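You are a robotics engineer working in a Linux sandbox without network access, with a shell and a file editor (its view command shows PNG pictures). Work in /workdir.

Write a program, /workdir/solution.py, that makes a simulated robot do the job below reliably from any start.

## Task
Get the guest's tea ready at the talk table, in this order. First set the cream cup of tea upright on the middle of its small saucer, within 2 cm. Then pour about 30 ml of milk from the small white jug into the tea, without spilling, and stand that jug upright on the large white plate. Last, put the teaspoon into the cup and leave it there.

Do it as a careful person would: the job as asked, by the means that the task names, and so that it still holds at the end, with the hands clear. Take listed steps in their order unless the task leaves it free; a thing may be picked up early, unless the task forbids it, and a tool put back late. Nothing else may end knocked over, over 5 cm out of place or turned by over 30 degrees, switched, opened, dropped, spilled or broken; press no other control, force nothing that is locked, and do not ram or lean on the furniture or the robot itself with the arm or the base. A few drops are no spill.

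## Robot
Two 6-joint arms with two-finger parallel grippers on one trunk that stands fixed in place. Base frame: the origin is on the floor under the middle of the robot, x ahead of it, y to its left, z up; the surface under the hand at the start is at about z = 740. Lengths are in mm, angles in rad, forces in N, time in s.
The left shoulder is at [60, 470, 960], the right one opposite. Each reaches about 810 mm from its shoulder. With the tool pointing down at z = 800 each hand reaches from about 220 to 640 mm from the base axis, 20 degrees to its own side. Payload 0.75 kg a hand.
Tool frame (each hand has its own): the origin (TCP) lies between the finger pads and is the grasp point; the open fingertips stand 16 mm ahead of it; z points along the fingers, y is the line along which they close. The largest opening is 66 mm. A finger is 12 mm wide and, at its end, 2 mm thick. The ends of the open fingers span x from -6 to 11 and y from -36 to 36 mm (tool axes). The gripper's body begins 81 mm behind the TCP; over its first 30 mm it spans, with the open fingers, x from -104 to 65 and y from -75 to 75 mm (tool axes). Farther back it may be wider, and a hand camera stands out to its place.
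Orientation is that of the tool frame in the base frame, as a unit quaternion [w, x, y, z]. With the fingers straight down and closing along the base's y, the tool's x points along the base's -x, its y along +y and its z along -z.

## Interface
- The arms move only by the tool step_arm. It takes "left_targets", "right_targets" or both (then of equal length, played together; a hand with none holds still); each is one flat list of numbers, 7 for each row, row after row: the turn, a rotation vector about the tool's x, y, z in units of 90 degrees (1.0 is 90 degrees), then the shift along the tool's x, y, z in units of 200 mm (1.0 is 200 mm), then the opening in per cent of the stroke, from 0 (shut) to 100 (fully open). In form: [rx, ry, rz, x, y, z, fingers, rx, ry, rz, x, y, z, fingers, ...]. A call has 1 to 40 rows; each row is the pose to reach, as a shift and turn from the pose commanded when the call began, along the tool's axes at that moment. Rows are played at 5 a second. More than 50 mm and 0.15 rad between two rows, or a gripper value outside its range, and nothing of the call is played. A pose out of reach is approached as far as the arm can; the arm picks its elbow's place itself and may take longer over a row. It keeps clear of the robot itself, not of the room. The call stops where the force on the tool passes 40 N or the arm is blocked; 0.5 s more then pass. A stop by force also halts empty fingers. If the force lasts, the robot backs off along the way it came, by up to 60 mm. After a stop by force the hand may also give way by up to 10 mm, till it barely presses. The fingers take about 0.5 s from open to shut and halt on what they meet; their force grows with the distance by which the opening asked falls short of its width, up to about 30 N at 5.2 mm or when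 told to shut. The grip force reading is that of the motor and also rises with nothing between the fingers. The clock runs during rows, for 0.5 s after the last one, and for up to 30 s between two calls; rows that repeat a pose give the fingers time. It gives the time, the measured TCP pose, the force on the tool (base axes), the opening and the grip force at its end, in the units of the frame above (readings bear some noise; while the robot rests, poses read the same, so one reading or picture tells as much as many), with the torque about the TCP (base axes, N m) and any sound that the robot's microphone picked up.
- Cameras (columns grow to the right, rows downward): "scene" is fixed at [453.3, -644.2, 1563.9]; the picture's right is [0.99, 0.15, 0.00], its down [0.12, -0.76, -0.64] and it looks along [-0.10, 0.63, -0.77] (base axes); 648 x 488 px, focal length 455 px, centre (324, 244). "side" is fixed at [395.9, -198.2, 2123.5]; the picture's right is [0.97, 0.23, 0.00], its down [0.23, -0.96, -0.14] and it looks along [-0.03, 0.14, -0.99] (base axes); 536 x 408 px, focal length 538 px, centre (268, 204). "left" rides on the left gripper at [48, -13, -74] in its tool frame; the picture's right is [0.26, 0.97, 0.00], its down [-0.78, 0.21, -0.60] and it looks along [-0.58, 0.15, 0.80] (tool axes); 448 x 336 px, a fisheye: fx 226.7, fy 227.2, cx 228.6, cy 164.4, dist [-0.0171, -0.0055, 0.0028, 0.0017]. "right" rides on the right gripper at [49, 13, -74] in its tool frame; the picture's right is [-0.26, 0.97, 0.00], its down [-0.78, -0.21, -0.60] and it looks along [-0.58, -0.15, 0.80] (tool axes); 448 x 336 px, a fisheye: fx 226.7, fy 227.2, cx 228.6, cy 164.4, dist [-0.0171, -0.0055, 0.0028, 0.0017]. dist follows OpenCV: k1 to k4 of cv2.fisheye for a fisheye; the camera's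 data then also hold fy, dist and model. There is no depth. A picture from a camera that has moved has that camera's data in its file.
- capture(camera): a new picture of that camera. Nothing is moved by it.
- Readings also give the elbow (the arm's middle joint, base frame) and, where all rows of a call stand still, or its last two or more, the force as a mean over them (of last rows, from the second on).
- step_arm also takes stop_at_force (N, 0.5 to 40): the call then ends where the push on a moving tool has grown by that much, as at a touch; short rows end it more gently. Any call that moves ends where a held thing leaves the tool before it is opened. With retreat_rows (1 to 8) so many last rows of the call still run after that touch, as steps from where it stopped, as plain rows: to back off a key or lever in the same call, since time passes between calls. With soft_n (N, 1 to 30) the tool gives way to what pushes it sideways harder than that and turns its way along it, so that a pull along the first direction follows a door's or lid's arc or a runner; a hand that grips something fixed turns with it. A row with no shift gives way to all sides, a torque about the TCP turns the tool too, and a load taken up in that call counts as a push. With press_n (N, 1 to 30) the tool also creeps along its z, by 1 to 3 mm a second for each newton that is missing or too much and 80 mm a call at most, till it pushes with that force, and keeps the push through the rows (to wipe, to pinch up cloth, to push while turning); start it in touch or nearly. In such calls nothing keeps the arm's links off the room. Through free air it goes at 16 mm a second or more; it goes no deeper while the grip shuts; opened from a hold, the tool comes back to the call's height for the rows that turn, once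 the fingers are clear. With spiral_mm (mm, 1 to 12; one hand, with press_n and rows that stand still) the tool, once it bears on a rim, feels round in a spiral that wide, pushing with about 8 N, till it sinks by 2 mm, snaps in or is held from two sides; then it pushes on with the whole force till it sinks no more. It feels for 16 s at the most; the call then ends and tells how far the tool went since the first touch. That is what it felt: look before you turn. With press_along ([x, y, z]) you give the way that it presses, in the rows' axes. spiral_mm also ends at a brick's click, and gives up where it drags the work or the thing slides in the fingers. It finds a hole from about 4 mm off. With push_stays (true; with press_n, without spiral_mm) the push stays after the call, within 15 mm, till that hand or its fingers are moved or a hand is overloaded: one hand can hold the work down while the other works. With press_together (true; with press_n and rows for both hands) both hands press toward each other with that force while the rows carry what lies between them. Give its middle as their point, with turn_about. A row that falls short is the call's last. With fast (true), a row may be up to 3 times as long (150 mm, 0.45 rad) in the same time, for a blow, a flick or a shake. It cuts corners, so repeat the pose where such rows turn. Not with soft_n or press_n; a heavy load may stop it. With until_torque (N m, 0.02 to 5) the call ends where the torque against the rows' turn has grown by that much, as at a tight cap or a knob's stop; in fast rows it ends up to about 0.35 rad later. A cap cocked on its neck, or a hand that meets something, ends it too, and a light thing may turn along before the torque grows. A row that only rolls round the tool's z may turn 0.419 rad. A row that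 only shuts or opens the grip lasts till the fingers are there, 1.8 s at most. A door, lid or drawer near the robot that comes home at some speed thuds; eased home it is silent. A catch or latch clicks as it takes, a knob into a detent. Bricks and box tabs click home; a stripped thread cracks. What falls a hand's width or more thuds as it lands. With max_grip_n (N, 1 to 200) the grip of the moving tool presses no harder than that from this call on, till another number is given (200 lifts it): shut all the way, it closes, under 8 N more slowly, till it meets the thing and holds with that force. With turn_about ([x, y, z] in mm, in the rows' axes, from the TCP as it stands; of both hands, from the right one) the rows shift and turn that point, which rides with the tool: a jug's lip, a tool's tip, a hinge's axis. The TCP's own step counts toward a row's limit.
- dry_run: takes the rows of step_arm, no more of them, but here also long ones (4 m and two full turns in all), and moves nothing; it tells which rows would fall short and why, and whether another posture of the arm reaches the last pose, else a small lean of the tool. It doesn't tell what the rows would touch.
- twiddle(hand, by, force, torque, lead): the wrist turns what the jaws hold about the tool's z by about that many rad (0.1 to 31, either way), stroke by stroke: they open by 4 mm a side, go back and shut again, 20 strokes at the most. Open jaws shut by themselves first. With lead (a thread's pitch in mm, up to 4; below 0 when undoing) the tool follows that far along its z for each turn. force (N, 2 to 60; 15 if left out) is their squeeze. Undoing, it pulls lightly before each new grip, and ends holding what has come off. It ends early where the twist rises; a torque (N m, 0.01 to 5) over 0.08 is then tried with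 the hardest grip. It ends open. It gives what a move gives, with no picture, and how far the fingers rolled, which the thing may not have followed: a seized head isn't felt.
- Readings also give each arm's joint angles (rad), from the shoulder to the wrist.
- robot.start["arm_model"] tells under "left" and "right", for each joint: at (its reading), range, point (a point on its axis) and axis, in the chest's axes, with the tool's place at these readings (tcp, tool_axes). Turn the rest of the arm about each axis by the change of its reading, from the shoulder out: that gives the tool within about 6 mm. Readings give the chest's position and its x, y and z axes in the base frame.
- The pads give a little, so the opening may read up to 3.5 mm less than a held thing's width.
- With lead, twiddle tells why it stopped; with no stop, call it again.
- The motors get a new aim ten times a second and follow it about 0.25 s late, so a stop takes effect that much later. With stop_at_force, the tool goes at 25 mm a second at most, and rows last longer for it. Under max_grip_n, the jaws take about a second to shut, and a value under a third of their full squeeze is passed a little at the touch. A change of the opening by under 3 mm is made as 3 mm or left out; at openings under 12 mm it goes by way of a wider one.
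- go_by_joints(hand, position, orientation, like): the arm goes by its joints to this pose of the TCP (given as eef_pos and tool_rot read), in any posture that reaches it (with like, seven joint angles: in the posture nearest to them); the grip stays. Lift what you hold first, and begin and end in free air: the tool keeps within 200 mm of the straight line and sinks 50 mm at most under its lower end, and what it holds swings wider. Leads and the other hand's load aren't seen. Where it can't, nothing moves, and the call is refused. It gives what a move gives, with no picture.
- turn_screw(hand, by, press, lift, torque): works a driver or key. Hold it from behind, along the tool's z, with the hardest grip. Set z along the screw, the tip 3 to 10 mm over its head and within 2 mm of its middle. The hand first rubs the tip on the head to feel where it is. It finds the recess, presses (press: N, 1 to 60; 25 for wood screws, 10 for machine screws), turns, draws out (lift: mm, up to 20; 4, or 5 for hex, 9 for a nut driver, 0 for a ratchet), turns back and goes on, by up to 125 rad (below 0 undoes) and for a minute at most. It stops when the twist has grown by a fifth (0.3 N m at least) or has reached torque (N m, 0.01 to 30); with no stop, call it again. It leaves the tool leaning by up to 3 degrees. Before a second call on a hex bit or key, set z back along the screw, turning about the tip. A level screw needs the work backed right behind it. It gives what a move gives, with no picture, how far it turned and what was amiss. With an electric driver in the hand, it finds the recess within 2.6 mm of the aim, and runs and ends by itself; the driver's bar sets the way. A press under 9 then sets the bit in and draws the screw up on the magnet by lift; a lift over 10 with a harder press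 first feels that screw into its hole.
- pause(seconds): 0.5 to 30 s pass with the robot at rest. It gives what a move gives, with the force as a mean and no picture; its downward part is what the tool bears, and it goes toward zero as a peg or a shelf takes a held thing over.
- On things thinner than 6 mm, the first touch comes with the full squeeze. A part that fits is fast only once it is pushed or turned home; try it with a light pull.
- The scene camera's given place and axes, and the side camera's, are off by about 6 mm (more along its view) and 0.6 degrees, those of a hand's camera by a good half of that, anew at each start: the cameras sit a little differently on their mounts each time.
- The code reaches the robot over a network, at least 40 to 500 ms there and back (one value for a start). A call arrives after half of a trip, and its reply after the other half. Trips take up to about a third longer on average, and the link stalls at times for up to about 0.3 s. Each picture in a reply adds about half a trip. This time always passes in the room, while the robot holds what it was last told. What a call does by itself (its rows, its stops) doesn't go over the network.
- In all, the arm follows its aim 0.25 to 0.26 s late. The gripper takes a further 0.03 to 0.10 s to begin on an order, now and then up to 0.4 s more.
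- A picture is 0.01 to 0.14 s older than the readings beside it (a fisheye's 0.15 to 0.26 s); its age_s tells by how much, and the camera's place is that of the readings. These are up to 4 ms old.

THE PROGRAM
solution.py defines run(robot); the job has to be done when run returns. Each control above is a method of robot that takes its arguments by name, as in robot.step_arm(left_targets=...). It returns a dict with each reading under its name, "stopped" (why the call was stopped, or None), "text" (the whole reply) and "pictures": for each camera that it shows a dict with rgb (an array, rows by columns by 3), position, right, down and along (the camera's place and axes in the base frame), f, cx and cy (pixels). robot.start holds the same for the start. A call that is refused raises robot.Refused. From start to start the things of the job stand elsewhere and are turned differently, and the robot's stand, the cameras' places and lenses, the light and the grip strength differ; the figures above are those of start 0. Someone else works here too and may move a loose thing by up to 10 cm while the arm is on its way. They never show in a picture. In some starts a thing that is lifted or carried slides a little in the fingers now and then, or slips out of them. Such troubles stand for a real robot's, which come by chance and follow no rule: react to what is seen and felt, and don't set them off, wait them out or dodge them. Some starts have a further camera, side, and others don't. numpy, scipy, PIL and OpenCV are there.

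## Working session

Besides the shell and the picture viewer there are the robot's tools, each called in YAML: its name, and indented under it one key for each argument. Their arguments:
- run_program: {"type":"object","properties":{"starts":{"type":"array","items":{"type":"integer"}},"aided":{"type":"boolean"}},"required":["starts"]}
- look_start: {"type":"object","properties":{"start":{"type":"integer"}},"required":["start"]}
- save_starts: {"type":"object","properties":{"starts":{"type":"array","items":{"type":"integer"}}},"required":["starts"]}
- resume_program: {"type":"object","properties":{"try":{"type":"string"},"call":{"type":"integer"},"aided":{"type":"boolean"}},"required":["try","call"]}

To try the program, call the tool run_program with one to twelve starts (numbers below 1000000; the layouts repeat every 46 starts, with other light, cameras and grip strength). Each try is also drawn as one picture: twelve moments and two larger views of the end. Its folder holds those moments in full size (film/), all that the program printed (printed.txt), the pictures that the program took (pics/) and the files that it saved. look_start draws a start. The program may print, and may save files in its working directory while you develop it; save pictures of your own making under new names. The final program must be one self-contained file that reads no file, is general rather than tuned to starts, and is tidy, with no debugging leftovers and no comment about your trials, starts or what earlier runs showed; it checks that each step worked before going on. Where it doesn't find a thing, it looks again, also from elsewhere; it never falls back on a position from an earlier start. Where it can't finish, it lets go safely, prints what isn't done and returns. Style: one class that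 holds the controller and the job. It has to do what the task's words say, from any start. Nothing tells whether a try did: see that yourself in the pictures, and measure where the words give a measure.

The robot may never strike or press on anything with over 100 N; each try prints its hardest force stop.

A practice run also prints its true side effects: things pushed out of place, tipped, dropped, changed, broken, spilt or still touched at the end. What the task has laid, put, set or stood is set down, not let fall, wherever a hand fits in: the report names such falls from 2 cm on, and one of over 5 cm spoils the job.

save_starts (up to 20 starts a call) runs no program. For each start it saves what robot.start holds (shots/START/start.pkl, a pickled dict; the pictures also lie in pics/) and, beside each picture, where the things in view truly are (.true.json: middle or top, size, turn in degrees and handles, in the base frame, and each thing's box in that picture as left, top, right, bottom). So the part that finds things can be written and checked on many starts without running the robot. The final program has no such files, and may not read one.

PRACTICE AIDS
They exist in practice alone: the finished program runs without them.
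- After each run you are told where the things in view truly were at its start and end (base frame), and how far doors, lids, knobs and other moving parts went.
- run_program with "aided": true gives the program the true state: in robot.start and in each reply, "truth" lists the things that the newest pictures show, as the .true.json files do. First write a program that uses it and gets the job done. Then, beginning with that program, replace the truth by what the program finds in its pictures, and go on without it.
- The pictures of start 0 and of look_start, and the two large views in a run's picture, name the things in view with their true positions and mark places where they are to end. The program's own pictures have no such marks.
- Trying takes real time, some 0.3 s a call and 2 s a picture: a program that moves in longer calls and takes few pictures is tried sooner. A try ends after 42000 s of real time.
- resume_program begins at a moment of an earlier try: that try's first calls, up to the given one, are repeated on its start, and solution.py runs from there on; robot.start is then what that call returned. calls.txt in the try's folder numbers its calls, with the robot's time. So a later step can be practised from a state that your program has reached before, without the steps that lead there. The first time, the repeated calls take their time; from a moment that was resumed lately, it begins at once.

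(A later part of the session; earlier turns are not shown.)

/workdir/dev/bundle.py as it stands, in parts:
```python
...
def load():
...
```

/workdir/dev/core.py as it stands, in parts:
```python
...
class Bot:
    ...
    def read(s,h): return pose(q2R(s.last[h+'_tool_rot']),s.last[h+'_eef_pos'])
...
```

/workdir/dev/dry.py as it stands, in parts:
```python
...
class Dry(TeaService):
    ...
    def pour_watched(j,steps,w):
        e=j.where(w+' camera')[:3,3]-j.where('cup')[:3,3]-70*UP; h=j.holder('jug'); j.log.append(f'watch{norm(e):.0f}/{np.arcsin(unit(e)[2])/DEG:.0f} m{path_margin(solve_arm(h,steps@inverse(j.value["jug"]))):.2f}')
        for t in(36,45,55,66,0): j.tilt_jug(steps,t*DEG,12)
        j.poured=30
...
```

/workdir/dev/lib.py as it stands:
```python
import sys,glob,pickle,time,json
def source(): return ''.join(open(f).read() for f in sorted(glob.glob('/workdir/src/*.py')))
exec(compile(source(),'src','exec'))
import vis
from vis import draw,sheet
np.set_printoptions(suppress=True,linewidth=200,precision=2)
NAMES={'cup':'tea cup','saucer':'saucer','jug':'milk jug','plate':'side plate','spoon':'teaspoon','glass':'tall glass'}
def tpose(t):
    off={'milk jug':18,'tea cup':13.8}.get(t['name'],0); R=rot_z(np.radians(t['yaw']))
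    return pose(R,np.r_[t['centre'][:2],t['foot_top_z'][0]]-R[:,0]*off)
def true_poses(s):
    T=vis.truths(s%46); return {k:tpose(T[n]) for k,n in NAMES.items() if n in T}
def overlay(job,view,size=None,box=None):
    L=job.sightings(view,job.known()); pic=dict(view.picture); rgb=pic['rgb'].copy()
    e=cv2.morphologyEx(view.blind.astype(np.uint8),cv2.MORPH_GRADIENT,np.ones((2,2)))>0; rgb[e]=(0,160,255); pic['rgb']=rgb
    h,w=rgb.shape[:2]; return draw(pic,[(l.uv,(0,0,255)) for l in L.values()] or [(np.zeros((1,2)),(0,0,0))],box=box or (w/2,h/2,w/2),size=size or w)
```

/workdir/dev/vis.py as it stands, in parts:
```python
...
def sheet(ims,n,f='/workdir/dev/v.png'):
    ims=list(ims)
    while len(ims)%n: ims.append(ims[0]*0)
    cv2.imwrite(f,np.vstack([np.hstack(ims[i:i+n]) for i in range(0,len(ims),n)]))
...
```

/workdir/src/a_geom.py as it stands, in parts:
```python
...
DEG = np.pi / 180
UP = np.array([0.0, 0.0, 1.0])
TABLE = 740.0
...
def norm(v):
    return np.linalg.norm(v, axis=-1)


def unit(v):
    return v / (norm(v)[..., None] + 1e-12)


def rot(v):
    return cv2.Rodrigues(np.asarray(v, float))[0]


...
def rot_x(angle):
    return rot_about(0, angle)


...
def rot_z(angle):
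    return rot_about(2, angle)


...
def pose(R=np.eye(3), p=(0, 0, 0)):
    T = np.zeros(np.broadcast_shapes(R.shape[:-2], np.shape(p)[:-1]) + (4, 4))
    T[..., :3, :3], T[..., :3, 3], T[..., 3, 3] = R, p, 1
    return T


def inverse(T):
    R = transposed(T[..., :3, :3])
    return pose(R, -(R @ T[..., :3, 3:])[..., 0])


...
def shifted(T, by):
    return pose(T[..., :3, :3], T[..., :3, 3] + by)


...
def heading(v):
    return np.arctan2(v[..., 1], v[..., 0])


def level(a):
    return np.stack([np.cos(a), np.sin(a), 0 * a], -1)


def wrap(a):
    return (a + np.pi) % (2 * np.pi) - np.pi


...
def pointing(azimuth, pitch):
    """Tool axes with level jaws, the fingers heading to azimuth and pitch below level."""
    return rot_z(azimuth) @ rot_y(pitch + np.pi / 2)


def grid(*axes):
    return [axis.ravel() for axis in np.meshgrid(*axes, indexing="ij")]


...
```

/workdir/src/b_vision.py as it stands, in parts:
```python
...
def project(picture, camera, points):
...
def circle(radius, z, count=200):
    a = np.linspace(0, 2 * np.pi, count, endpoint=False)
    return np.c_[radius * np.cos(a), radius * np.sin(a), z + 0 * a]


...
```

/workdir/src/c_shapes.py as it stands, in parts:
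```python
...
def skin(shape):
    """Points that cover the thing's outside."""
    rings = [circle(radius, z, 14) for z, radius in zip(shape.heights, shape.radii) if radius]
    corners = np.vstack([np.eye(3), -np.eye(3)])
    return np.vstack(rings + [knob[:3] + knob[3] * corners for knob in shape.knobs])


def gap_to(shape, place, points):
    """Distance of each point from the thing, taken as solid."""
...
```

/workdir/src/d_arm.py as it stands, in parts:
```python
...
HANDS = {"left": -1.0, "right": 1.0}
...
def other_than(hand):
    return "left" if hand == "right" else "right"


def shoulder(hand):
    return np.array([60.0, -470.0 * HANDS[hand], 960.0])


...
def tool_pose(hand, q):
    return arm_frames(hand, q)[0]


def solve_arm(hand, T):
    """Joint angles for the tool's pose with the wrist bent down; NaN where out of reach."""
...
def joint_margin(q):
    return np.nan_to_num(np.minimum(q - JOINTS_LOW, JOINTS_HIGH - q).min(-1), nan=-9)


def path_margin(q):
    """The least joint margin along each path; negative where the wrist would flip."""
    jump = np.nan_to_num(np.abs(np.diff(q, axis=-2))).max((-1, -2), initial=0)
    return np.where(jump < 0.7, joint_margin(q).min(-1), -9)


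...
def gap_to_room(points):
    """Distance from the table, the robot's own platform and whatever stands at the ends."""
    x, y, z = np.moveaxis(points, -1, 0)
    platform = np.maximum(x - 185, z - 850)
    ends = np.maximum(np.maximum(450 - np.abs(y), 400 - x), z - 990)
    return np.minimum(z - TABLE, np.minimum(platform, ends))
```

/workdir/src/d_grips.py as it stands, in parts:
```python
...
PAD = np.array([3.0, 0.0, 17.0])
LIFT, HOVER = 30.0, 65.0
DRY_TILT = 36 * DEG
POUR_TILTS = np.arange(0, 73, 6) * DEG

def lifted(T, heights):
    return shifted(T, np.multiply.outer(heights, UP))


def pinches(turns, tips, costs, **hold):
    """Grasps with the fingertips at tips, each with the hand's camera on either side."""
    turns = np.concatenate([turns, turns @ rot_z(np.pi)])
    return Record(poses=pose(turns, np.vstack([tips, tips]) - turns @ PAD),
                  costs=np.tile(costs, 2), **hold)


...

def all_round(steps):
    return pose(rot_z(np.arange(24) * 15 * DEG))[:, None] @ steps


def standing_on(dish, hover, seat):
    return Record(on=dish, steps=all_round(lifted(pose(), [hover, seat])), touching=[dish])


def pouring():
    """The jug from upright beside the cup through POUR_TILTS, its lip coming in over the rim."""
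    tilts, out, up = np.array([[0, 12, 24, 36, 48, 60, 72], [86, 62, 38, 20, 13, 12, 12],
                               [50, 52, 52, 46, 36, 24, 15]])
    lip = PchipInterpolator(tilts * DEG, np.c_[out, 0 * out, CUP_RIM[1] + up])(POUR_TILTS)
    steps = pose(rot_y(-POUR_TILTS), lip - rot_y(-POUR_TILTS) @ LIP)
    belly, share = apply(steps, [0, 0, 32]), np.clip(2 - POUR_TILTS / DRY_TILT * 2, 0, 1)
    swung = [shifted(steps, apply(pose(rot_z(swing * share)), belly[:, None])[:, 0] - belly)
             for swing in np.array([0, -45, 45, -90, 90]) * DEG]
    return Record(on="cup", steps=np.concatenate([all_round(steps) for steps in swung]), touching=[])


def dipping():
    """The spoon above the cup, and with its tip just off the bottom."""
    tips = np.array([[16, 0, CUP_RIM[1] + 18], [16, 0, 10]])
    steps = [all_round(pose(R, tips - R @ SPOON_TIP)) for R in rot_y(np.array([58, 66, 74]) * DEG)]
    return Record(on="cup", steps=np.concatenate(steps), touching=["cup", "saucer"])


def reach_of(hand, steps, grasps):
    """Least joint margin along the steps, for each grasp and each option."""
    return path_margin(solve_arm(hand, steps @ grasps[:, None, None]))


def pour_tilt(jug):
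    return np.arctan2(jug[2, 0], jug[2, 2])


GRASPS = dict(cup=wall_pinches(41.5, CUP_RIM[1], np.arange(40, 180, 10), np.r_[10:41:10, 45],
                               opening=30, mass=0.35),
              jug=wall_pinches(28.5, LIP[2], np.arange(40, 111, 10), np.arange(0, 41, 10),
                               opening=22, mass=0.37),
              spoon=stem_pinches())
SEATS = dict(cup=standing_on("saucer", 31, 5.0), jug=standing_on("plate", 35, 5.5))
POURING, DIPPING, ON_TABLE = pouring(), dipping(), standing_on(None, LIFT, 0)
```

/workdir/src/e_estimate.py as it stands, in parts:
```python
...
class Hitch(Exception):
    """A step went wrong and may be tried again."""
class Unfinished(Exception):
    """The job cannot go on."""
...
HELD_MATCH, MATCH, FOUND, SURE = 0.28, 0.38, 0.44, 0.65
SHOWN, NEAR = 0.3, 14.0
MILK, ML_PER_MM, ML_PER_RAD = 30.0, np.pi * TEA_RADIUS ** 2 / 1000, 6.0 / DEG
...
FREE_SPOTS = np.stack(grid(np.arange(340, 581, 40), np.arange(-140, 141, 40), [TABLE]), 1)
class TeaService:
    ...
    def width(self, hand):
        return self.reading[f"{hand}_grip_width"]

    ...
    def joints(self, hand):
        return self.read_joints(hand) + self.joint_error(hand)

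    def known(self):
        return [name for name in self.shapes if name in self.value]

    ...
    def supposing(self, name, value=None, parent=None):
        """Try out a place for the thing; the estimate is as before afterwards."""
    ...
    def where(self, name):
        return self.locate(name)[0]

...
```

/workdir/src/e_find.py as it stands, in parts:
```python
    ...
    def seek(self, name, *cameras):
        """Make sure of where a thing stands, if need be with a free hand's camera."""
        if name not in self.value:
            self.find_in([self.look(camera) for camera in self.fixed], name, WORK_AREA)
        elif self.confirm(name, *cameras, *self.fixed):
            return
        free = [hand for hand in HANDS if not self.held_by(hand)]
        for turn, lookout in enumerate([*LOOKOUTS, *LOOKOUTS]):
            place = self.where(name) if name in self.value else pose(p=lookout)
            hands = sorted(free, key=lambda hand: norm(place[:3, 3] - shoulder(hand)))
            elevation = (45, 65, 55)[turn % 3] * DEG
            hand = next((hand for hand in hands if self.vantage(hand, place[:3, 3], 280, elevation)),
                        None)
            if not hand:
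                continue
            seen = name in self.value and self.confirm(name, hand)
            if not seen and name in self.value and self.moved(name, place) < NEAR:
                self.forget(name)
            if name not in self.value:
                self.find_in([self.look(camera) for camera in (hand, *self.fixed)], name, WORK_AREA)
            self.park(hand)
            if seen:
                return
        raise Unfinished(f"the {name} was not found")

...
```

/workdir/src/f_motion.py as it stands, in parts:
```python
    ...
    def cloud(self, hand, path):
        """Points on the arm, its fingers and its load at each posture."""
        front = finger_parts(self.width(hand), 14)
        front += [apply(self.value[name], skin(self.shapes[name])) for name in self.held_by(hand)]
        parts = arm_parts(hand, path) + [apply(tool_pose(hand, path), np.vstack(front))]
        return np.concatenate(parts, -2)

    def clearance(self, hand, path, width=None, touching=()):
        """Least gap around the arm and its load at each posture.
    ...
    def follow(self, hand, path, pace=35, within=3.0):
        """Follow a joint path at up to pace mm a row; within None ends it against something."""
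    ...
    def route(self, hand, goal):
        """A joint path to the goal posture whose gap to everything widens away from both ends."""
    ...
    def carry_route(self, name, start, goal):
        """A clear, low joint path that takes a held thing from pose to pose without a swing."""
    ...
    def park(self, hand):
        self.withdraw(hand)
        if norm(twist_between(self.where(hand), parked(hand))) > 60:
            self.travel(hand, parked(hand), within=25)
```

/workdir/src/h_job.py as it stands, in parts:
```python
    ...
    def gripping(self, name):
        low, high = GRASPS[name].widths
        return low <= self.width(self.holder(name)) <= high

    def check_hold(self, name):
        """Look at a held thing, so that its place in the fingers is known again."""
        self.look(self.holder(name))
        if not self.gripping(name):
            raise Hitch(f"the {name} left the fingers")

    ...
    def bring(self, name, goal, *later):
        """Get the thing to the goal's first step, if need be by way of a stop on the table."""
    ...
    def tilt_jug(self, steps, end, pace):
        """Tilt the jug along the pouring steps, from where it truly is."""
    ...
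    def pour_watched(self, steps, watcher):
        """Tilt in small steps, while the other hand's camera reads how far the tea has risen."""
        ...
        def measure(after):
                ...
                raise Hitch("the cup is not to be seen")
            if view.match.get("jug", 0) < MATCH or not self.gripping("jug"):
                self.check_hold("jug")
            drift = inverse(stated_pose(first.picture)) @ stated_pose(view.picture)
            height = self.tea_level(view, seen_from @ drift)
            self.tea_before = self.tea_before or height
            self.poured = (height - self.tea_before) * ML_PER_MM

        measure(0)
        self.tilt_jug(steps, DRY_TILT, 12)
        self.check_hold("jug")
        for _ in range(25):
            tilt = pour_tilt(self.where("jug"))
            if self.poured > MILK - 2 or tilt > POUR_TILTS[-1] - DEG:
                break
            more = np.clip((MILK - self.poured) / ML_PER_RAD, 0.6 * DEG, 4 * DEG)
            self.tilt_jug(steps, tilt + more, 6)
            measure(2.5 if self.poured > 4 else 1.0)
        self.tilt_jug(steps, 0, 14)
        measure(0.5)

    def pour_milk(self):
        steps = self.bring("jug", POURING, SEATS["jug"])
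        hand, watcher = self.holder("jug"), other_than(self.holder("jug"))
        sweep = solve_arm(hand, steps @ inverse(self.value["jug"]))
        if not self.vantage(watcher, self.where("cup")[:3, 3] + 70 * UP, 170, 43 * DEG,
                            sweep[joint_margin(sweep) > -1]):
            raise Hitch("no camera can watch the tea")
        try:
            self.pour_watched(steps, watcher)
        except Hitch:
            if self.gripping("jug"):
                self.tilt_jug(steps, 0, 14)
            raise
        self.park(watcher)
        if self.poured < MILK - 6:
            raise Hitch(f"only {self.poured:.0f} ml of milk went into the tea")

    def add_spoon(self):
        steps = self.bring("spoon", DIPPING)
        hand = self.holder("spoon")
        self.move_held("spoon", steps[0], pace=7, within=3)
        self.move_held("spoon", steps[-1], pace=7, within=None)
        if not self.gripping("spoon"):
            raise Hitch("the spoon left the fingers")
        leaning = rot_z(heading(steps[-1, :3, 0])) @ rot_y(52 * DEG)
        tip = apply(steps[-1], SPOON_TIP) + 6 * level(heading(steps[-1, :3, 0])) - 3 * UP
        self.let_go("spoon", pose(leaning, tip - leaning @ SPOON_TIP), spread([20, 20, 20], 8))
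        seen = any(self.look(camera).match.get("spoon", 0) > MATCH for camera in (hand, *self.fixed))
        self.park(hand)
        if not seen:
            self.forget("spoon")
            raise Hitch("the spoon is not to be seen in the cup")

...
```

View /workdir/shots/28/pics/000_scene.png

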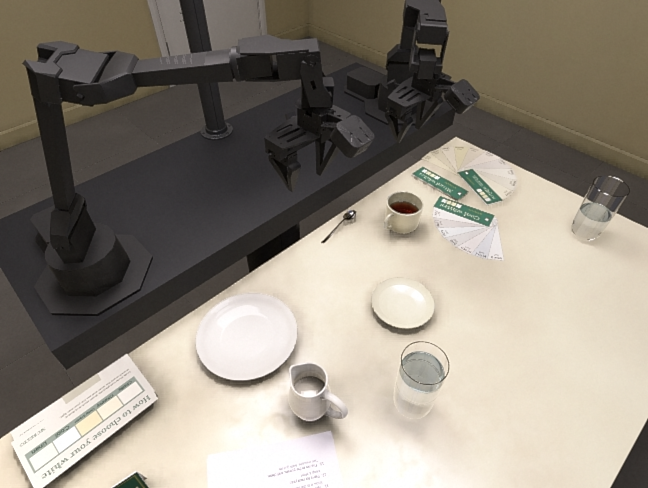

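```bash
cd /workdir/dev && export OMP_NUM_THREADS=1 && python3 - <<'E'
from dry import *
o=[]
for s,run in((0,'013_start0'),(3,'013_start3')):
    L=pickle.load(open(f'/workdir/runs/{run}/log.pkl','rb')); c=[e for e in L if e['call']=='capture' and 'eye' in e]
    for e in ([c[0]]+[x for x in c if x['args']['camera']!='scene'][:2] if s==0 else [c[0]]):
        pic=list(e['r']['pictures'].values())[0]; k=800/pic['rgb'].shape[1]; im=cv2.resize((255*(pic['rgb'][:,:,::-1]/255.)**.55).astype(np.uint8),(800,600),interpolation=cv2.INTER_CUBIC)
        for x,z,col in((160,833,(0,0,255)),(180,833,(0,255,0)),(160,793,(255,0,0))):
            P=np.c_[np.full(60,x),np.linspace(-600,600,60),np.full(60,z)]
            for u in (project(pic,e['eye'],P)+.5)*k: cv2.circle(im,tuple(np.clip(u,-9,2000).astype(int).tolist()),1,col,-1)
        o.append(im)
sheet(o,2)
E
grep PICK ../runs/013_start0/trace.txt
```

```text
12 PICK cup left sector98 az-0 pitch60 xz-0.5 [0.28]
53 PICK jug right sector48 az-50 pitch80 xz-0.2 [0.32, 0.32]
```

View /workdir/dev/v.png

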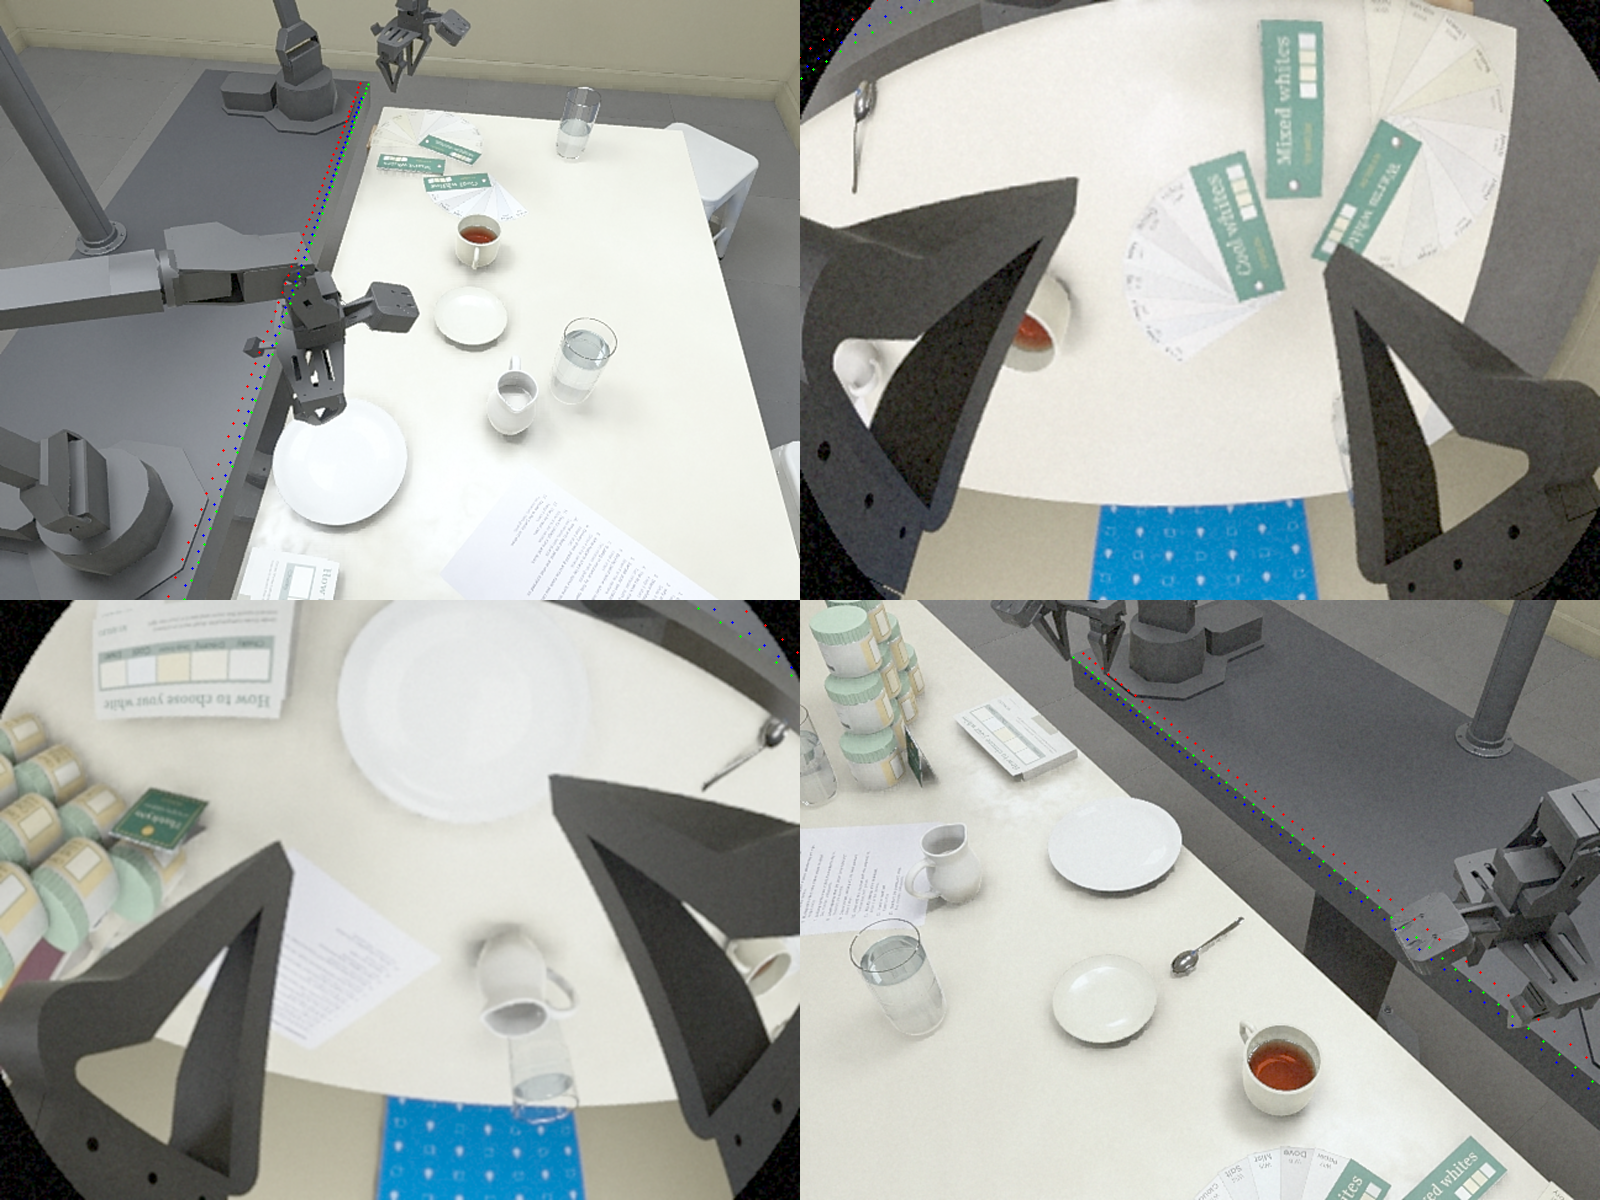

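```bash
cd /workdir && python3 - <<'E'
p='/workdir/src/d_arm.py'; s=open(p).read()
s=s.replace('np.maximum(x - 185, z - 850)','np.maximum(x - 182, z - 836)')
open(p,'w').write(s)
p='/workdir/src/d_grips.py'; s=open(p).read()
s=s.replace('''DRY_TILT = 36 * DEG
POUR_TILTS = np.arange(0, 73, 6) * DEG''','''DRY_TILT = 35 * DEG
POUR_TILTS = np.arange(0, 71, 5) * DEG''')
a=s.index('def pinches('); b=s.index('def all_round(')
s=s[:a]+'''def pinches(turns, tips, sags, costs, **hold):
    """Grasps with the fingertips at tips, as made and as they are once the thing hangs."""
    turns = np.concatenate([turns, turns @ rot_z(np.pi)])
    tips, sags = np.vstack([tips, tips]), np.vstack([sags, sags])
    hanging = Rotation.from_rotvec(sags).as_matrix() @ turns
    return Record(poses=pose(turns, tips - turns @ PAD), hanging=pose(hanging, tips - hanging @ PAD),
                  costs=np.tile(costs, 2), **hold)


def wall_pinches(radius, rim, sectors, leans, **hold):
    """One finger inside the vessel and one outside; the more they lean, the less deep."""
    around, lean = grid(np.r_[sectors, -sectors] * DEG, np.unique(np.r_[leans, -leans]) * DEG)
    depth, along = np.interp(np.abs(lean), [25 * DEG, 45 * DEG], [20, 14]), level(around + np.pi / 2)
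    tips = (radius * level(around) + np.outer(rim - depth, UP)
            + along * (depth * np.tan(lean) / 2)[:, None])
    return pinches(pointing(around + np.pi / 2, np.pi / 2 - lean), tips, 4.5 * DEG * along,
                   0.5 * (np.abs(lean) - 15 * DEG) ** 2, widths=(2.0, 10.0), **hold)


def stem_pinches():
    """Across the spoon's handle, with the fingertips just clear of the table."""
    lean, roll = grid(np.arange(-40, 41, 10) * DEG, np.array([-10, 0, 10]) * DEG)
    tips = np.c_[-28 + 0 * lean, 0 * lean, 0.8 + 5 * np.abs(np.sin(lean)) + 5 * np.abs(roll)]
    return pinches(rot_x(roll) @ pointing(0 * lean, np.pi / 2 - lean), tips, 0 * tips,
                   0.5 * lean ** 2 + 2 * np.abs(roll), widths=(1.5, 9.5), opening=24, mass=0.02)


'''+s[b:]
s=s.replace('''    return Record(on=dish, steps=all_round(lifted(pose(), [hover, seat])), touching=[dish])''','''    return goal_at(dish, all_round(lifted(pose(), [hover, seat])), [dish])''')
s=s.replace('''def standing_on(''','''def goal_at(on, steps, touching=(), watched=False):
    return Record(on=on, steps=steps, touching=touching, watched=watched)


def standing_on(''')
s=s.replace('''Record(on="cup", steps=np.concatenate([all_round(steps) for steps in swung]), touching=[])''','''goal_at("cup", np.concatenate([all_round(steps) for steps in swung]), watched=True)''')
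s=s.replace('''Record(on="cup", steps=np.concatenate(steps), touching=["cup", "saucer"])''','''goal_at("cup", np.concatenate(steps), ["cup", "saucer"])''')
s=s.replace('def dipping():','''def dipping():''')
open(p,'w').write(s)
E
cat > src/g_plan.py <<'E'

    # ------------------------------------------------------------ planning

    def viewpoints(self, hand, target, distances, elevation, others):
        """Postures that show the target past the other arm's postures, the best first."""
        mount = self.value[f"{hand} camera"]
        azimuth, dip, roll, far = grid(np.arange(36) * 10 * DEG,
                                       elevation + np.array([-8, 0, 8, 16]) * DEG,
                                       np.arange(8) * 45 * DEG, distances)
        sight, ray = pointing(azimuth, dip) @ rot_z(roll), unit(mount[:3, 2] + UP)
        R = sight @ rot(unit(np.cross(ray, UP)) * np.arccos(ray[2]))
        q = solve_arm(hand, pose(R, target - far[:, None] * sight[:, :, 2] - R @ mount[:3, 3]))
        cost = (far / 60 + 4 * np.abs(dip - elevation) + 0.3 * np.abs(np.sin(roll))
                + 0.2 * np.abs(np.nan_to_num(q) - self.joints(hand)).sum(1))
        order = np.argsort(cost)
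        order = order[joint_margin(q[order]) > 0.05]
        obstacles = cKDTree(self.cloud(other_than(hand), others).reshape(-1, 3))
        run = far[order, None] * np.linspace(0.1, 1, 20)
        aside = obstacles.query(target - run[..., None] * sight[order, None, :, 2],
                                distance_upper_bound=30)[0]
        for i in order[(aside > np.minimum(9 + 0.1 * run, 28)).all(1)]:
            if (obstacles.query(self.cloud(hand, q[i]), distance_upper_bound=40)[0].min() > 35
                    and self.clearance(hand, q[[i]])[0] > 20):
                yield q[i]

    def tea_viewpoints(self, watcher, pour):
        return self.viewpoints(watcher, self.where("cup")[:3, 3] + 80 * UP, [170, 205, 250, 300],
                               43 * DEG, pour[POUR_TILTS > DRY_TILT - DEG])

    def go_to_any(self, hand, postures):
        for posture in islice(postures, 6):
            path = self.route(hand, posture)
            if path is not None:
                self.follow(hand, path, within=12)
                return True
        return False

    def vantage(self, hand, target, elevation):
        return self.go_to_any(hand, self.viewpoints(hand, target, [260, 320, 400, 480], elevation,
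                                                    self.joints(other_than(hand))))

    def steps_of(self, goal, hand=None):
        """The goal's options in place; what the other hand is to watch must not be in its way."""
        place = self.where(goal.on)[:3, 3]
        if not goal.watched:
            return shifted(goal.steps, place)
        side = heading(goal.steps[:, -1, :3, 3]) - heading(shoulder(other_than(hand)) - place)
        return shifted(goal.steps[np.abs(wrap(side)) > 40 * DEG], place)

    def way_to(self, name, start, goal, margin=-0.04, gap=2):
        """The easiest of the goal's options for a held thing: the path there, and its steps."""
        hand, grasp = self.holder(name), inverse(self.value[name])
        steps = self.steps_of(goal, hand)
        q = solve_arm(hand, steps @ grasp)
        ease = path_margin(q)
        effort = np.abs(np.nan_to_num(q[:, 0] - solve_arm(hand, start @ grasp))).sum(1)
        suitable = (i for i in np.argsort(0.06 * effort - np.minimum(ease, 0.3))
                    if ease[i] > margin and self.clearance(hand, q[i], 12, goal.touching).min() > gap
                    and (not goal.watched or any(True for _ in self.tea_viewpoints(other_than(hand), q[i]))))
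        for i in islice(suitable, 3):
            path = self.carry_route(name, start, steps[i, 0])
            if path is not None:
                return Record(path=path, steps=steps[i])
        return None

    def plan(self, name, *goals):
        """A hand and a grasp that take the standing thing through each goal in turn."""
        family, descent = GRASPS[name], lifted(self.where(name), [HOVER, LIFT, 0])
        options = []
        for hand in HANDS:
            ease = reach_of(hand, descent[None], family.poses)[:, 0]
            for goal in goals:
                reach = reach_of(hand, self.steps_of(goal, hand), family.hanging[ease > 0]).max(1)
                ease[ease > 0] = np.minimum(ease[ease > 0], reach - SPARE)
            cost = family.costs - np.minimum(ease, 0.3) + self.random.uniform(0, 0.02, len(ease))
            options += [Record(cost=cost[i], hand=hand, grasp=family.poses[i], hanging=family.hanging[i])
                        for i in np.flatnonzero(ease > 0)]
        clear = (plan for plan in sorted(options, key=lambda plan: plan.cost)
                 if self.clearance(plan.hand, solve_arm(plan.hand, descent @ plan.grasp),
                                   family.opening, [name]).min() > 8)
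        for plan in islice(clear, 25):
            with self.supposing(name, inverse(plan.hanging), plan.hand):
                start = descent[1]
                for goal in goals:
                    way = self.way_to(name, start, goal, SPARE, 7)
                    if not way:
                        break
                    start = way.steps[0]
                else:
                    return plan
        return None

    def bare_table(self, name):
        """The goal of standing the thing anywhere on the free middle of the table."""
        gaps = np.min([gap_to(self.shapes[other], self.where(other), FREE_SPOTS + 15 * UP)
                       for other in self.known() if other != name], 0)
        spots = FREE_SPOTS[gaps > min(norm(skin(self.shapes[name])[:, :2]).max() + 15, gaps.max() - 1)]
        return goal_at(None, np.concatenate([shifted(ON_TABLE.steps, spot) for spot in spots]),
                       ON_TABLE.touching)

    def relay(self, name, goal):
        """A stop on the table from where a new grasp, by either hand, reaches the goal."""
        def ease(hand, steps):
            """How easily one grasp serves both each stop and these steps."""
            able = reach_of(hand, steps, family.hanging).max(1, keepdims=True)
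            return np.minimum(reach_of(hand, stops, family.poses[able[:, 0] > 0]),
                              able[able[:, 0] > 0]).max(0, initial=-1)

        family, holder, here = GRASPS[name], self.holder(name), self.where(name)
        stops = self.bare_table(name).steps
        arriving = ([reach_of(holder, stops, inverse(self.value[name])[None])[0]] if holder
                    else [ease(hand, here[None, None]) for hand in HANDS])
        leaving = [ease(hand, self.steps_of(goal, hand)) for hand in HANDS]
        both = np.minimum(np.minimum(np.max(arriving, 0), np.max(leaving, 0)), 0.25)
        order = np.argsort(norm(stops[:, -1, :3, 3] - here[:3, 3]) / 5000 - both)
        for i in order[both[order] > 0][:40:3]:
            stop = goal_at(None, stops[[i]], ON_TABLE.touching)
            with self.supposing(name, stops[i, -1]):
                onward = self.plan(name, goal)
            if onward and (self.way_to(name, here, stop) if holder else self.plan(name, stop)):
                return stop
        raise Unfinished(f"no hand can take the {name} to the {goal.on}")
E
python3 - <<'E'
p='/workdir/src/e_estimate.py'; s=open(p).read()
s=s.replace('SHOWN, NEAR = 0.3, 14.0','SHOWN, NEAR, SPARE = 0.3, 14.0, 0.04')
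open(p,'w').write(s)
p='/workdir/src/e_find.py'; s=open(p).read()
s=s.replace('''            hand = next((hand for hand in hands if self.vantage(hand, place[:3, 3], 280, elevation)),
                        None)''','''            hand = next((hand for hand in hands if self.vantage(hand, place[:3, 3], elevation)), None)''')
open(p,'w').write(s)
p='/workdir/src/h_job.py'; s=open(p).read()
a=s.index('        measure(0)\n'); b=s.index('    def add_spoon')
s=s[:a]+'''        measure(0)
        for _ in range(25):
            tilt = pour_tilt(self.where("jug"))
            if self.poured > MILK - 2 or tilt > POUR_TILTS[-1] - DEG:
                break
            more = np.clip((MILK - self.poured) / ML_PER_RAD, 0.6 * DEG, 4 * DEG)
            self.tilt_jug(steps, tilt + more, 6)
            measure(2.5 if self.poured > 4 else 1.0)
        self.tilt_jug(steps, DRY_TILT, 12)
        measure(1.5)

    def pour_milk(self):
        steps = self.bring("jug", POURING, SEATS["jug"])
        hand, watcher = self.holder("jug"), other_than(self.holder("jug"))
        try:
            self.tilt_jug(steps, DRY_TILT, 12)
            self.check_hold("jug")
            pour = np.nan_to_num(solve_arm(hand, steps @ inverse(self.value["jug"])))
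            if not self.go_to_any(watcher, self.tea_viewpoints(watcher, pour)):
                raise Hitch("no camera can watch the tea")
            self.pour_watched(steps, watcher)
        finally:
            if self.gripping("jug"):
                if pour_tilt(self.where("jug")) > DRY_TILT + 4 * DEG:
                    self.tilt_jug(steps, DRY_TILT, 12)
                self.park(watcher)
                self.tilt_jug(steps, 0, 14)
        self.check_hold("jug")
        if self.poured < MILK - 6:
            raise Hitch(f"only {self.poured:.0f} ml of milk went into the tea")

'''+s[b:]
open(p,'w').write(s)
p='/workdir/dev/dry.py'; s=open(p).read()
s=s.replace("-70*UP","-80*UP").replace("for t in(36,45,55,66,0)","for t in(45,55,66,35)").replace('''m{path_margin(solve_arm(h,steps@inverse(j.value["jug"]))):.2f}')''','''m{path_margin(solve_arm(h,steps@inverse(j.value["jug"]))):.2f} side{wrap(heading(steps[-1,:3,0])-heading(e))/DEG:.0f}')''')
open(p,'w').write(s)
E
cd dev; export OMP_NUM_THREADS=1; (python3 dry.py "range(0,18)" > /tmp/a.txt 2>&1 &  python3 dry.py "range(18,36)" > /tmp/b.txt 2>&1; wait); cut -c1-200 /tmp/a.txt /tmp/b.txt
```

```text
0 0 cup:l60 jug:r80 watch250/43 m0.06 side-80 spoon:r90 top42 248s cpu4 
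1 0 cup:l60 jug:r60 jug:r70 watch170/43 m0.19 side-120 spoon:r90 top42 337s cpu4 
2 0 cup:l70 jug:r90 watch300/35 m0.20 side-80 spoon:l90 top41 246s cpu2 
3 0 cup:l60 jug:r80 watch170/43 m0.28 side-120 spoon:r80 top42 254s cpu2 
4 0 cup:l50 jug:r80 watch300/35 m0.12 side-75 spoon:l90 top42 272s cpu2 
5 0 cup:l50 jug:r60 jug:r80 watch300/35 m0.10 side-75 spoon:r90 top41 328s cpu6 
6 0 cup:r60 jug:r70 watch250/35 m0.17 side-150 spoon:r90 top35 237s cpu2 
7 0 cup:l70 cup:r50 top38 145s cpu11 Not done, as no hand can take the jug to the cup: pour 30 ml of milk i
8 0 cup:l50 jug:r90 watch300/35 m0.18 side-80 spoon:r90 top38 238s cpu2 
9 0 cup:l60 jug:r80 jug:l70 watch205/43 m0.26 side105 jug:r60 spoon:l70 top42 399s cpu6 
10 0 cup:l50 jug:r80 jug:l60 watch170/43 m0.15 side125 jug:r50 spoon:r90 top38 381s cpu5 
11 0 cup:l70 jug:r50 jug:r70 watch170/43 m0.26 side-120 spoon:l80 top42 286s cpu4 
12 0 cup:l70 jug:r60 jug:l50 watch250/43 m0.16 side140 spoon:l90 top42 324s cpu3 
13 0 cup:l60 jug:r70 watch170/43 m0.10 side-120 spoon:l80 top42 241s cpu2 
14 0 cup:r60 jug:r70 watch170/43 m0.37 side-120 spoon:r90 top38 230s cpu1 
15 0 cup:l50 jug:r60 jug:l70 watch170/43 m0.14 side120 jug:r70 spoon:l80 top42 400s cpu4 
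16 0 cup:l60 jug:r60 jug:l70 watch170/43 m0.20 side120 jug:r50 spoon:l80 top125 389s cpu10 
17 0 cup:l50 jug:r80 watch205/43 m0.26 side-90 spoon:r80 top42 235s cpu1 
18 0 cup:l60 jug:r70 watch170/43 m0.37 side-120 spoon:r90 top42 232s cpu2 
19 0 cup:l80 jug:r80 jug:l50 watch205/43 m0.32 side-75 spoon:l80 top42 282s cpu4 
20 0 cup:l60 jug:r60 jug:l80 watch170/43 m0.30 side120 jug:r50 spoon:l90 top50 353s cpu20 
21 0 cup:l60 jug:r70 watch170/43 m0.30 side-135 spoon:r80 top38 220s cpu1 
22 0 cup:l60 jug:r80 jug:l70 watch205/43 m0.17 side105 jug:r50 spoon:l90 top42 376s cpu6 
23 0 cup:l70 jug:r70 watch170/43 m0.35 side-100 spoon:l80 top42 254s cpu1 
24 0 cup:l80 jug:r60 jug:l60 watch250/35 m0.24 side165 jug:r60 spoon:l90 top125 324s cpu4 
25 0 cup:l70 jug:r70 watch170/43 m0.32 side-120 spoon:r80 top38 222s cpu2 
26 0 cup:l60 jug:r70 watch170/43 m0.11 side-120 spoon:l80 top42 255s cpu1 
27 0 cup:l70 jug:r70 watch170/43 m0.12 side-120 spoon:l90 top42 240s cpu2 
28 0 cup:l60 jug:r80 watch170/43 m0.31 side-120 spoon:r76 top42 263s cpu2 
29 0 cup:l60 jug:r70 watch170/43 m0.35 side-120 spoon:r90 top42 241s cpu1 
30 0 cup:r60 jug:r80 watch205/43 m0.25 side-85 spoon:r90 top41 235s cpu1 
31 0 cup:l60 jug:r50 watch170/43 m0.18 side-135 spoon:r80 top47 277s cpu1 
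32 0 cup:l60 jug:r70 watch170/43 m0.19 side-125 spoon:r80 top42 255s cpu1 
33 0 cup:l60 jug:r80 watch205/43 m0.37 side-80 spoon:l90 top42 239s cpu1 
34 0 cup:l60 jug:r70 watch205/43 m0.10 side-90 spoon:l80 top42 256s cpu2 
35 0 cup:l60 jug:r70 watch170/43 m0.18 side-125 spoon:l90 top42 255s cpu2 
```

```bash
cd /workdir/dev && export OMP_NUM_THREADS=1 && cat > w5.py <<'E'
from dry import *
for s in range(36):
    TP=true_poses(s); p=TP['saucer'][:3,3]; print(s,p[:2].round(),f"L{norm((p-shoulder('left'))[:2]):.0f} R{norm((p-shoulder('right'))[:2]):.0f}",end=' | ' if s%4<3 else '\n')
class D(Dry):
    def relay(j,n,goal):
        if goal.watched:
            print('cup',j.where('cup')[:3,3],'handle',heading(j.where('cup')[:3,0])/DEG)
            for h in HANDS:
                st=j.steps_of(goal,h); r=reach_of(h,st,GRASPS[n].hanging); a=reach_of(h,j.steps_of(Record(on='cup',steps=goal.steps,watched=False)),GRASPS[n].hanging)
                print(h,'all',a.max().round(2),(a.max(1)>0).sum(),'filtered',r.max().round(2),(r.max(1)>0).sum(),{int(round(heading(st[i,-1,:3,0])/DEG)):float(r[:,i].max().round(2)) for i in np.argsort(r.max(0)) if r[:,i].max()>0})
        return super().relay(n,goal)
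    def carry_route(j,n,a,b):
        p=super().carry_route(n,a,b)
        if p is not None and n!='spoon' and j.holder(n) and j.width(j.holder(n))<10:
            T=tool_pose(j.holder(n),p)@j.value[n]
            if T[:,2,3].max()>TABLE+60: print('HIGH',n,j.holder(n),a[:3,3],heading(a[:3,0])/DEG,b[:3,3],heading(b[:3,0])/DEG,{k:j.where(k)[:2,3].round().tolist() for k in j.known()})
        return p
for s in eval(sys.argv[1]): print('--',s); D(s,0).run()
E
python3 w5.py "[7,16,24,20]" | cut -c1-330
```

```text
0 [475. -15.] L638 R616 | 1 [512.  31.] L630 R675 | 2 [442.  17.] L593 R619 | 3 [503. -10.] L653 R639
4 [550. -30.] L700 R659 | 5 [549. -27.] L697 R660 | 6 [ 517. -113.] L741 R580 | 7 [611. -60.] L765 R687
8 [517. -46.] L689 R623 | 9 [517.  20.] L641 R670 | 10 [573.  25.] L679 R713 | 11 [436.   5.] L598 R606
12 [554.  89.] L624 R746 | 13 [552.  21.] L666 R695 | 14 [ 468. -115.] L713 R541 | 15 [583.  26.] L686 R721
16 [451. -73.] L669 R557 | 17 [514. -56.] L695 R614 | 18 [426. -61.] L645 R549 | 19 [477. 145.] L529 R743
20 [504.  19.] L633 R660 | 21 [479. -62.] L677 R585 | 22 [582.  43.] L674 R732 | 23 [440. -22.] L622 R587
24 [534. 154.] L570 R784 | 25 [405. -29.] L607 R560 | 26 [553.  19.] L668 R694 | 27 [508.  56.] L610 R691
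28 [498. -32.] L666 R619 | 29 [429. -84.] L666 R534 | 30 [452. -59.] L658 R568 | 31 [500.  19.] L630 R658
32 [470. -29.] L646 R602 | 33 [436. -37.] L631 R573 | 34 [538.  24.] L654 R687 | 35 [511.  10.] L644 R659
-- 7
cup [611. -60. 745.] handle -14.999999999999995
left all -9.0 0 filtered -9.0 0 {}
right all 0.14 56 filtered 0.14 53 {60: 0.06, 15: 0.06, -30: 0.08, 90: 0.12, -15: 0.12, 0: 0.13, 75: 0.14}
Not done, as no hand can take the jug to the cup: pour 30 ml of milk into the tea; stand the jug on the plate; put the spoon into the cup.
-- 16
cup [451. -73. 745.] handle -165.0
left all 0.2 100 filtered 0.2 79 {-60: 0.01, -45: 0.01, 30: 0.02, -90: 0.17, 15: 0.12, -15: 0.17, -75: 0.09, 0: 0.2, -30: 0.16}
right all 0.53 288 filtered 0.53 272 {-165: 0.01, 45: 0.29, 30: 0.37, 60: 0.37, -60: 0.43, -90: 0.19, 180: 0.2, 75: 0.39, 15: 0.38, 0: 0.44, -15: 0.49, -45: 0.52, -75: 0.32, -30: 0.53}
cup [451. -73. 745.] handle -165.0
left all 0.2 100 filtered 0.2 79 {-60: 0.01, -45: 0.01, 30: 0.02, -90: 0.17, 15: 0.12, -15: 0.17, -75: 0.09, 0: 0.2, -30: 0.16}
right all 0.53 288 filtered 0.53 272 {-165: 0.01, 45: 0.29, 30: 0.37, 60: 0.37, -60: 0.43, -90: 0.19, 180: 0.2, 75: 0.39, 15: 0.38, 0: 0.44, -15: 0.49, -45: 0.52, -75: 0.32, -30: 0.53}
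HIGH jug right [ 587.69 -123.39  767.51] 94.12399665887182 [380. 100. 770.] 135.0 {'cup': [451.0, -73.0], 'saucer': [451.0, -73.0], 'jug': [588.0, -123.0], 'plate': [367.0, -323.0], 'spoon': [301.0, 39.0], 'glass': [695.0, -177.0]}
HIGH jug right [ 587.69 -123.39  767.51] 94.12399665887182 [380. 100. 770.] 135.0 {'cup': [451.0, -73.0], 'saucer': [451.0, -73.0], 'jug': [588.0, -123.0], 'plate': [367.0, -323.0], 'spoon': [301.0, 39.0], 'glass': [695.0, -177.0]}
-- 24
cup [534. 154. 745.] handle -75.00000000000001
left all 0.52 288 filtered 0.52 265 {-30: 0.32, -45: 0.35, -15: 0.34, -60: 0.36, 105: 0.08, 75: 0.38, 0: 0.33, -75: 0.38, 15: 0.46, 60: 0.47, 90: 0.25, 45: 0.52, 30: 0.48}
right all -9.0 0 filtered -9.0 0 {}
cup [534. 154. 745.] handle -75.00000000000001
left all 0.52 288 filtered 0.52 265 {-30: 0.32, -45: 0.35, -15: 0.34, -60: 0.36, 105: 0.08, 75: 0.38, 0: 0.33, -75: 0.38, 15: 0.46, 60: 0.47, 90: 0.25, 45: 0.52, 30: 0.48}
right all -9.0 0 filtered -9.0 0 {}
HIGH jug left [488.74 -20.81 767.3 ] 70.04484789364838 [641.39 216.   767.4 ] 75.0 {'cup': [534.0, 154.0], 'saucer': [534.0, 154.0], 'jug': [489.0, -21.0], 'plate': [420.0, -188.0], 'spoon': [353.0, 66.0], 'glass': [749.0, -89.0]}
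HIGH jug left [641.39 216.   767.4 ] 74.99999999999999 [460.  20. 770.] 45.0 {'cup': [534.0, 154.0], 'saucer': [534.0, 154.0], 'jug': [641.0, 216.0], 'plate': [420.0, -188.0], 'spoon': [353.0, 66.0], 'glass': [749.0, -89.0]}
HIGH jug left [641.39 216.   767.4 ] 74.99999999999999 [460.  20. 770.] 45.0 {'cup': [534.0, 154.0], 'saucer': [534.0, 154.0], 'jug': [641.0, 216.0], 'plate': [420.0, -188.0], 'spoon': [353.0, 66.0], 'glass': [749.0, -89.0]}
-- 20
cup [504.  19. 745.] handle -149.99999999999997
left all 0.3 194 filtered 0.3 163 {-75: 0.24, -90: 0.3, -30: 0.16, 0: 0.3, 45: 0.26, -60: 0.16, -15: 0.25, 15: 0.27, -45: 0.14, 60: 0.14, 30: 0.25}
right all 0.23 123 filtered 0.23 102 {45: 0.07, 15: 0.22, -15: 0.19, 60: 0.08, -30: 0.09, 30: 0.09, -45: 0.1, 90: 0.2, 0: 0.23, 75: 0.19}
cup [504.  19. 745.] handle -149.99999999999997
left all 0.3 194 filtered 0.3 163 {-75: 0.24, -90: 0.3, -30: 0.16, 0: 0.3, 45: 0.26, -60: 0.16, -15: 0.25, 15: 0.27, -45: 0.14, 60: 0.14, 30: 0.25}
right all 0.23 123 filtered 0.23 102 {45: 0.07, 15: 0.22, -15: 0.19, 60: 0.08, -30: 0.09, 30: 0.09, -45: 0.1, 90: 0.2, 0: 0.23, 75: 0.19}
```

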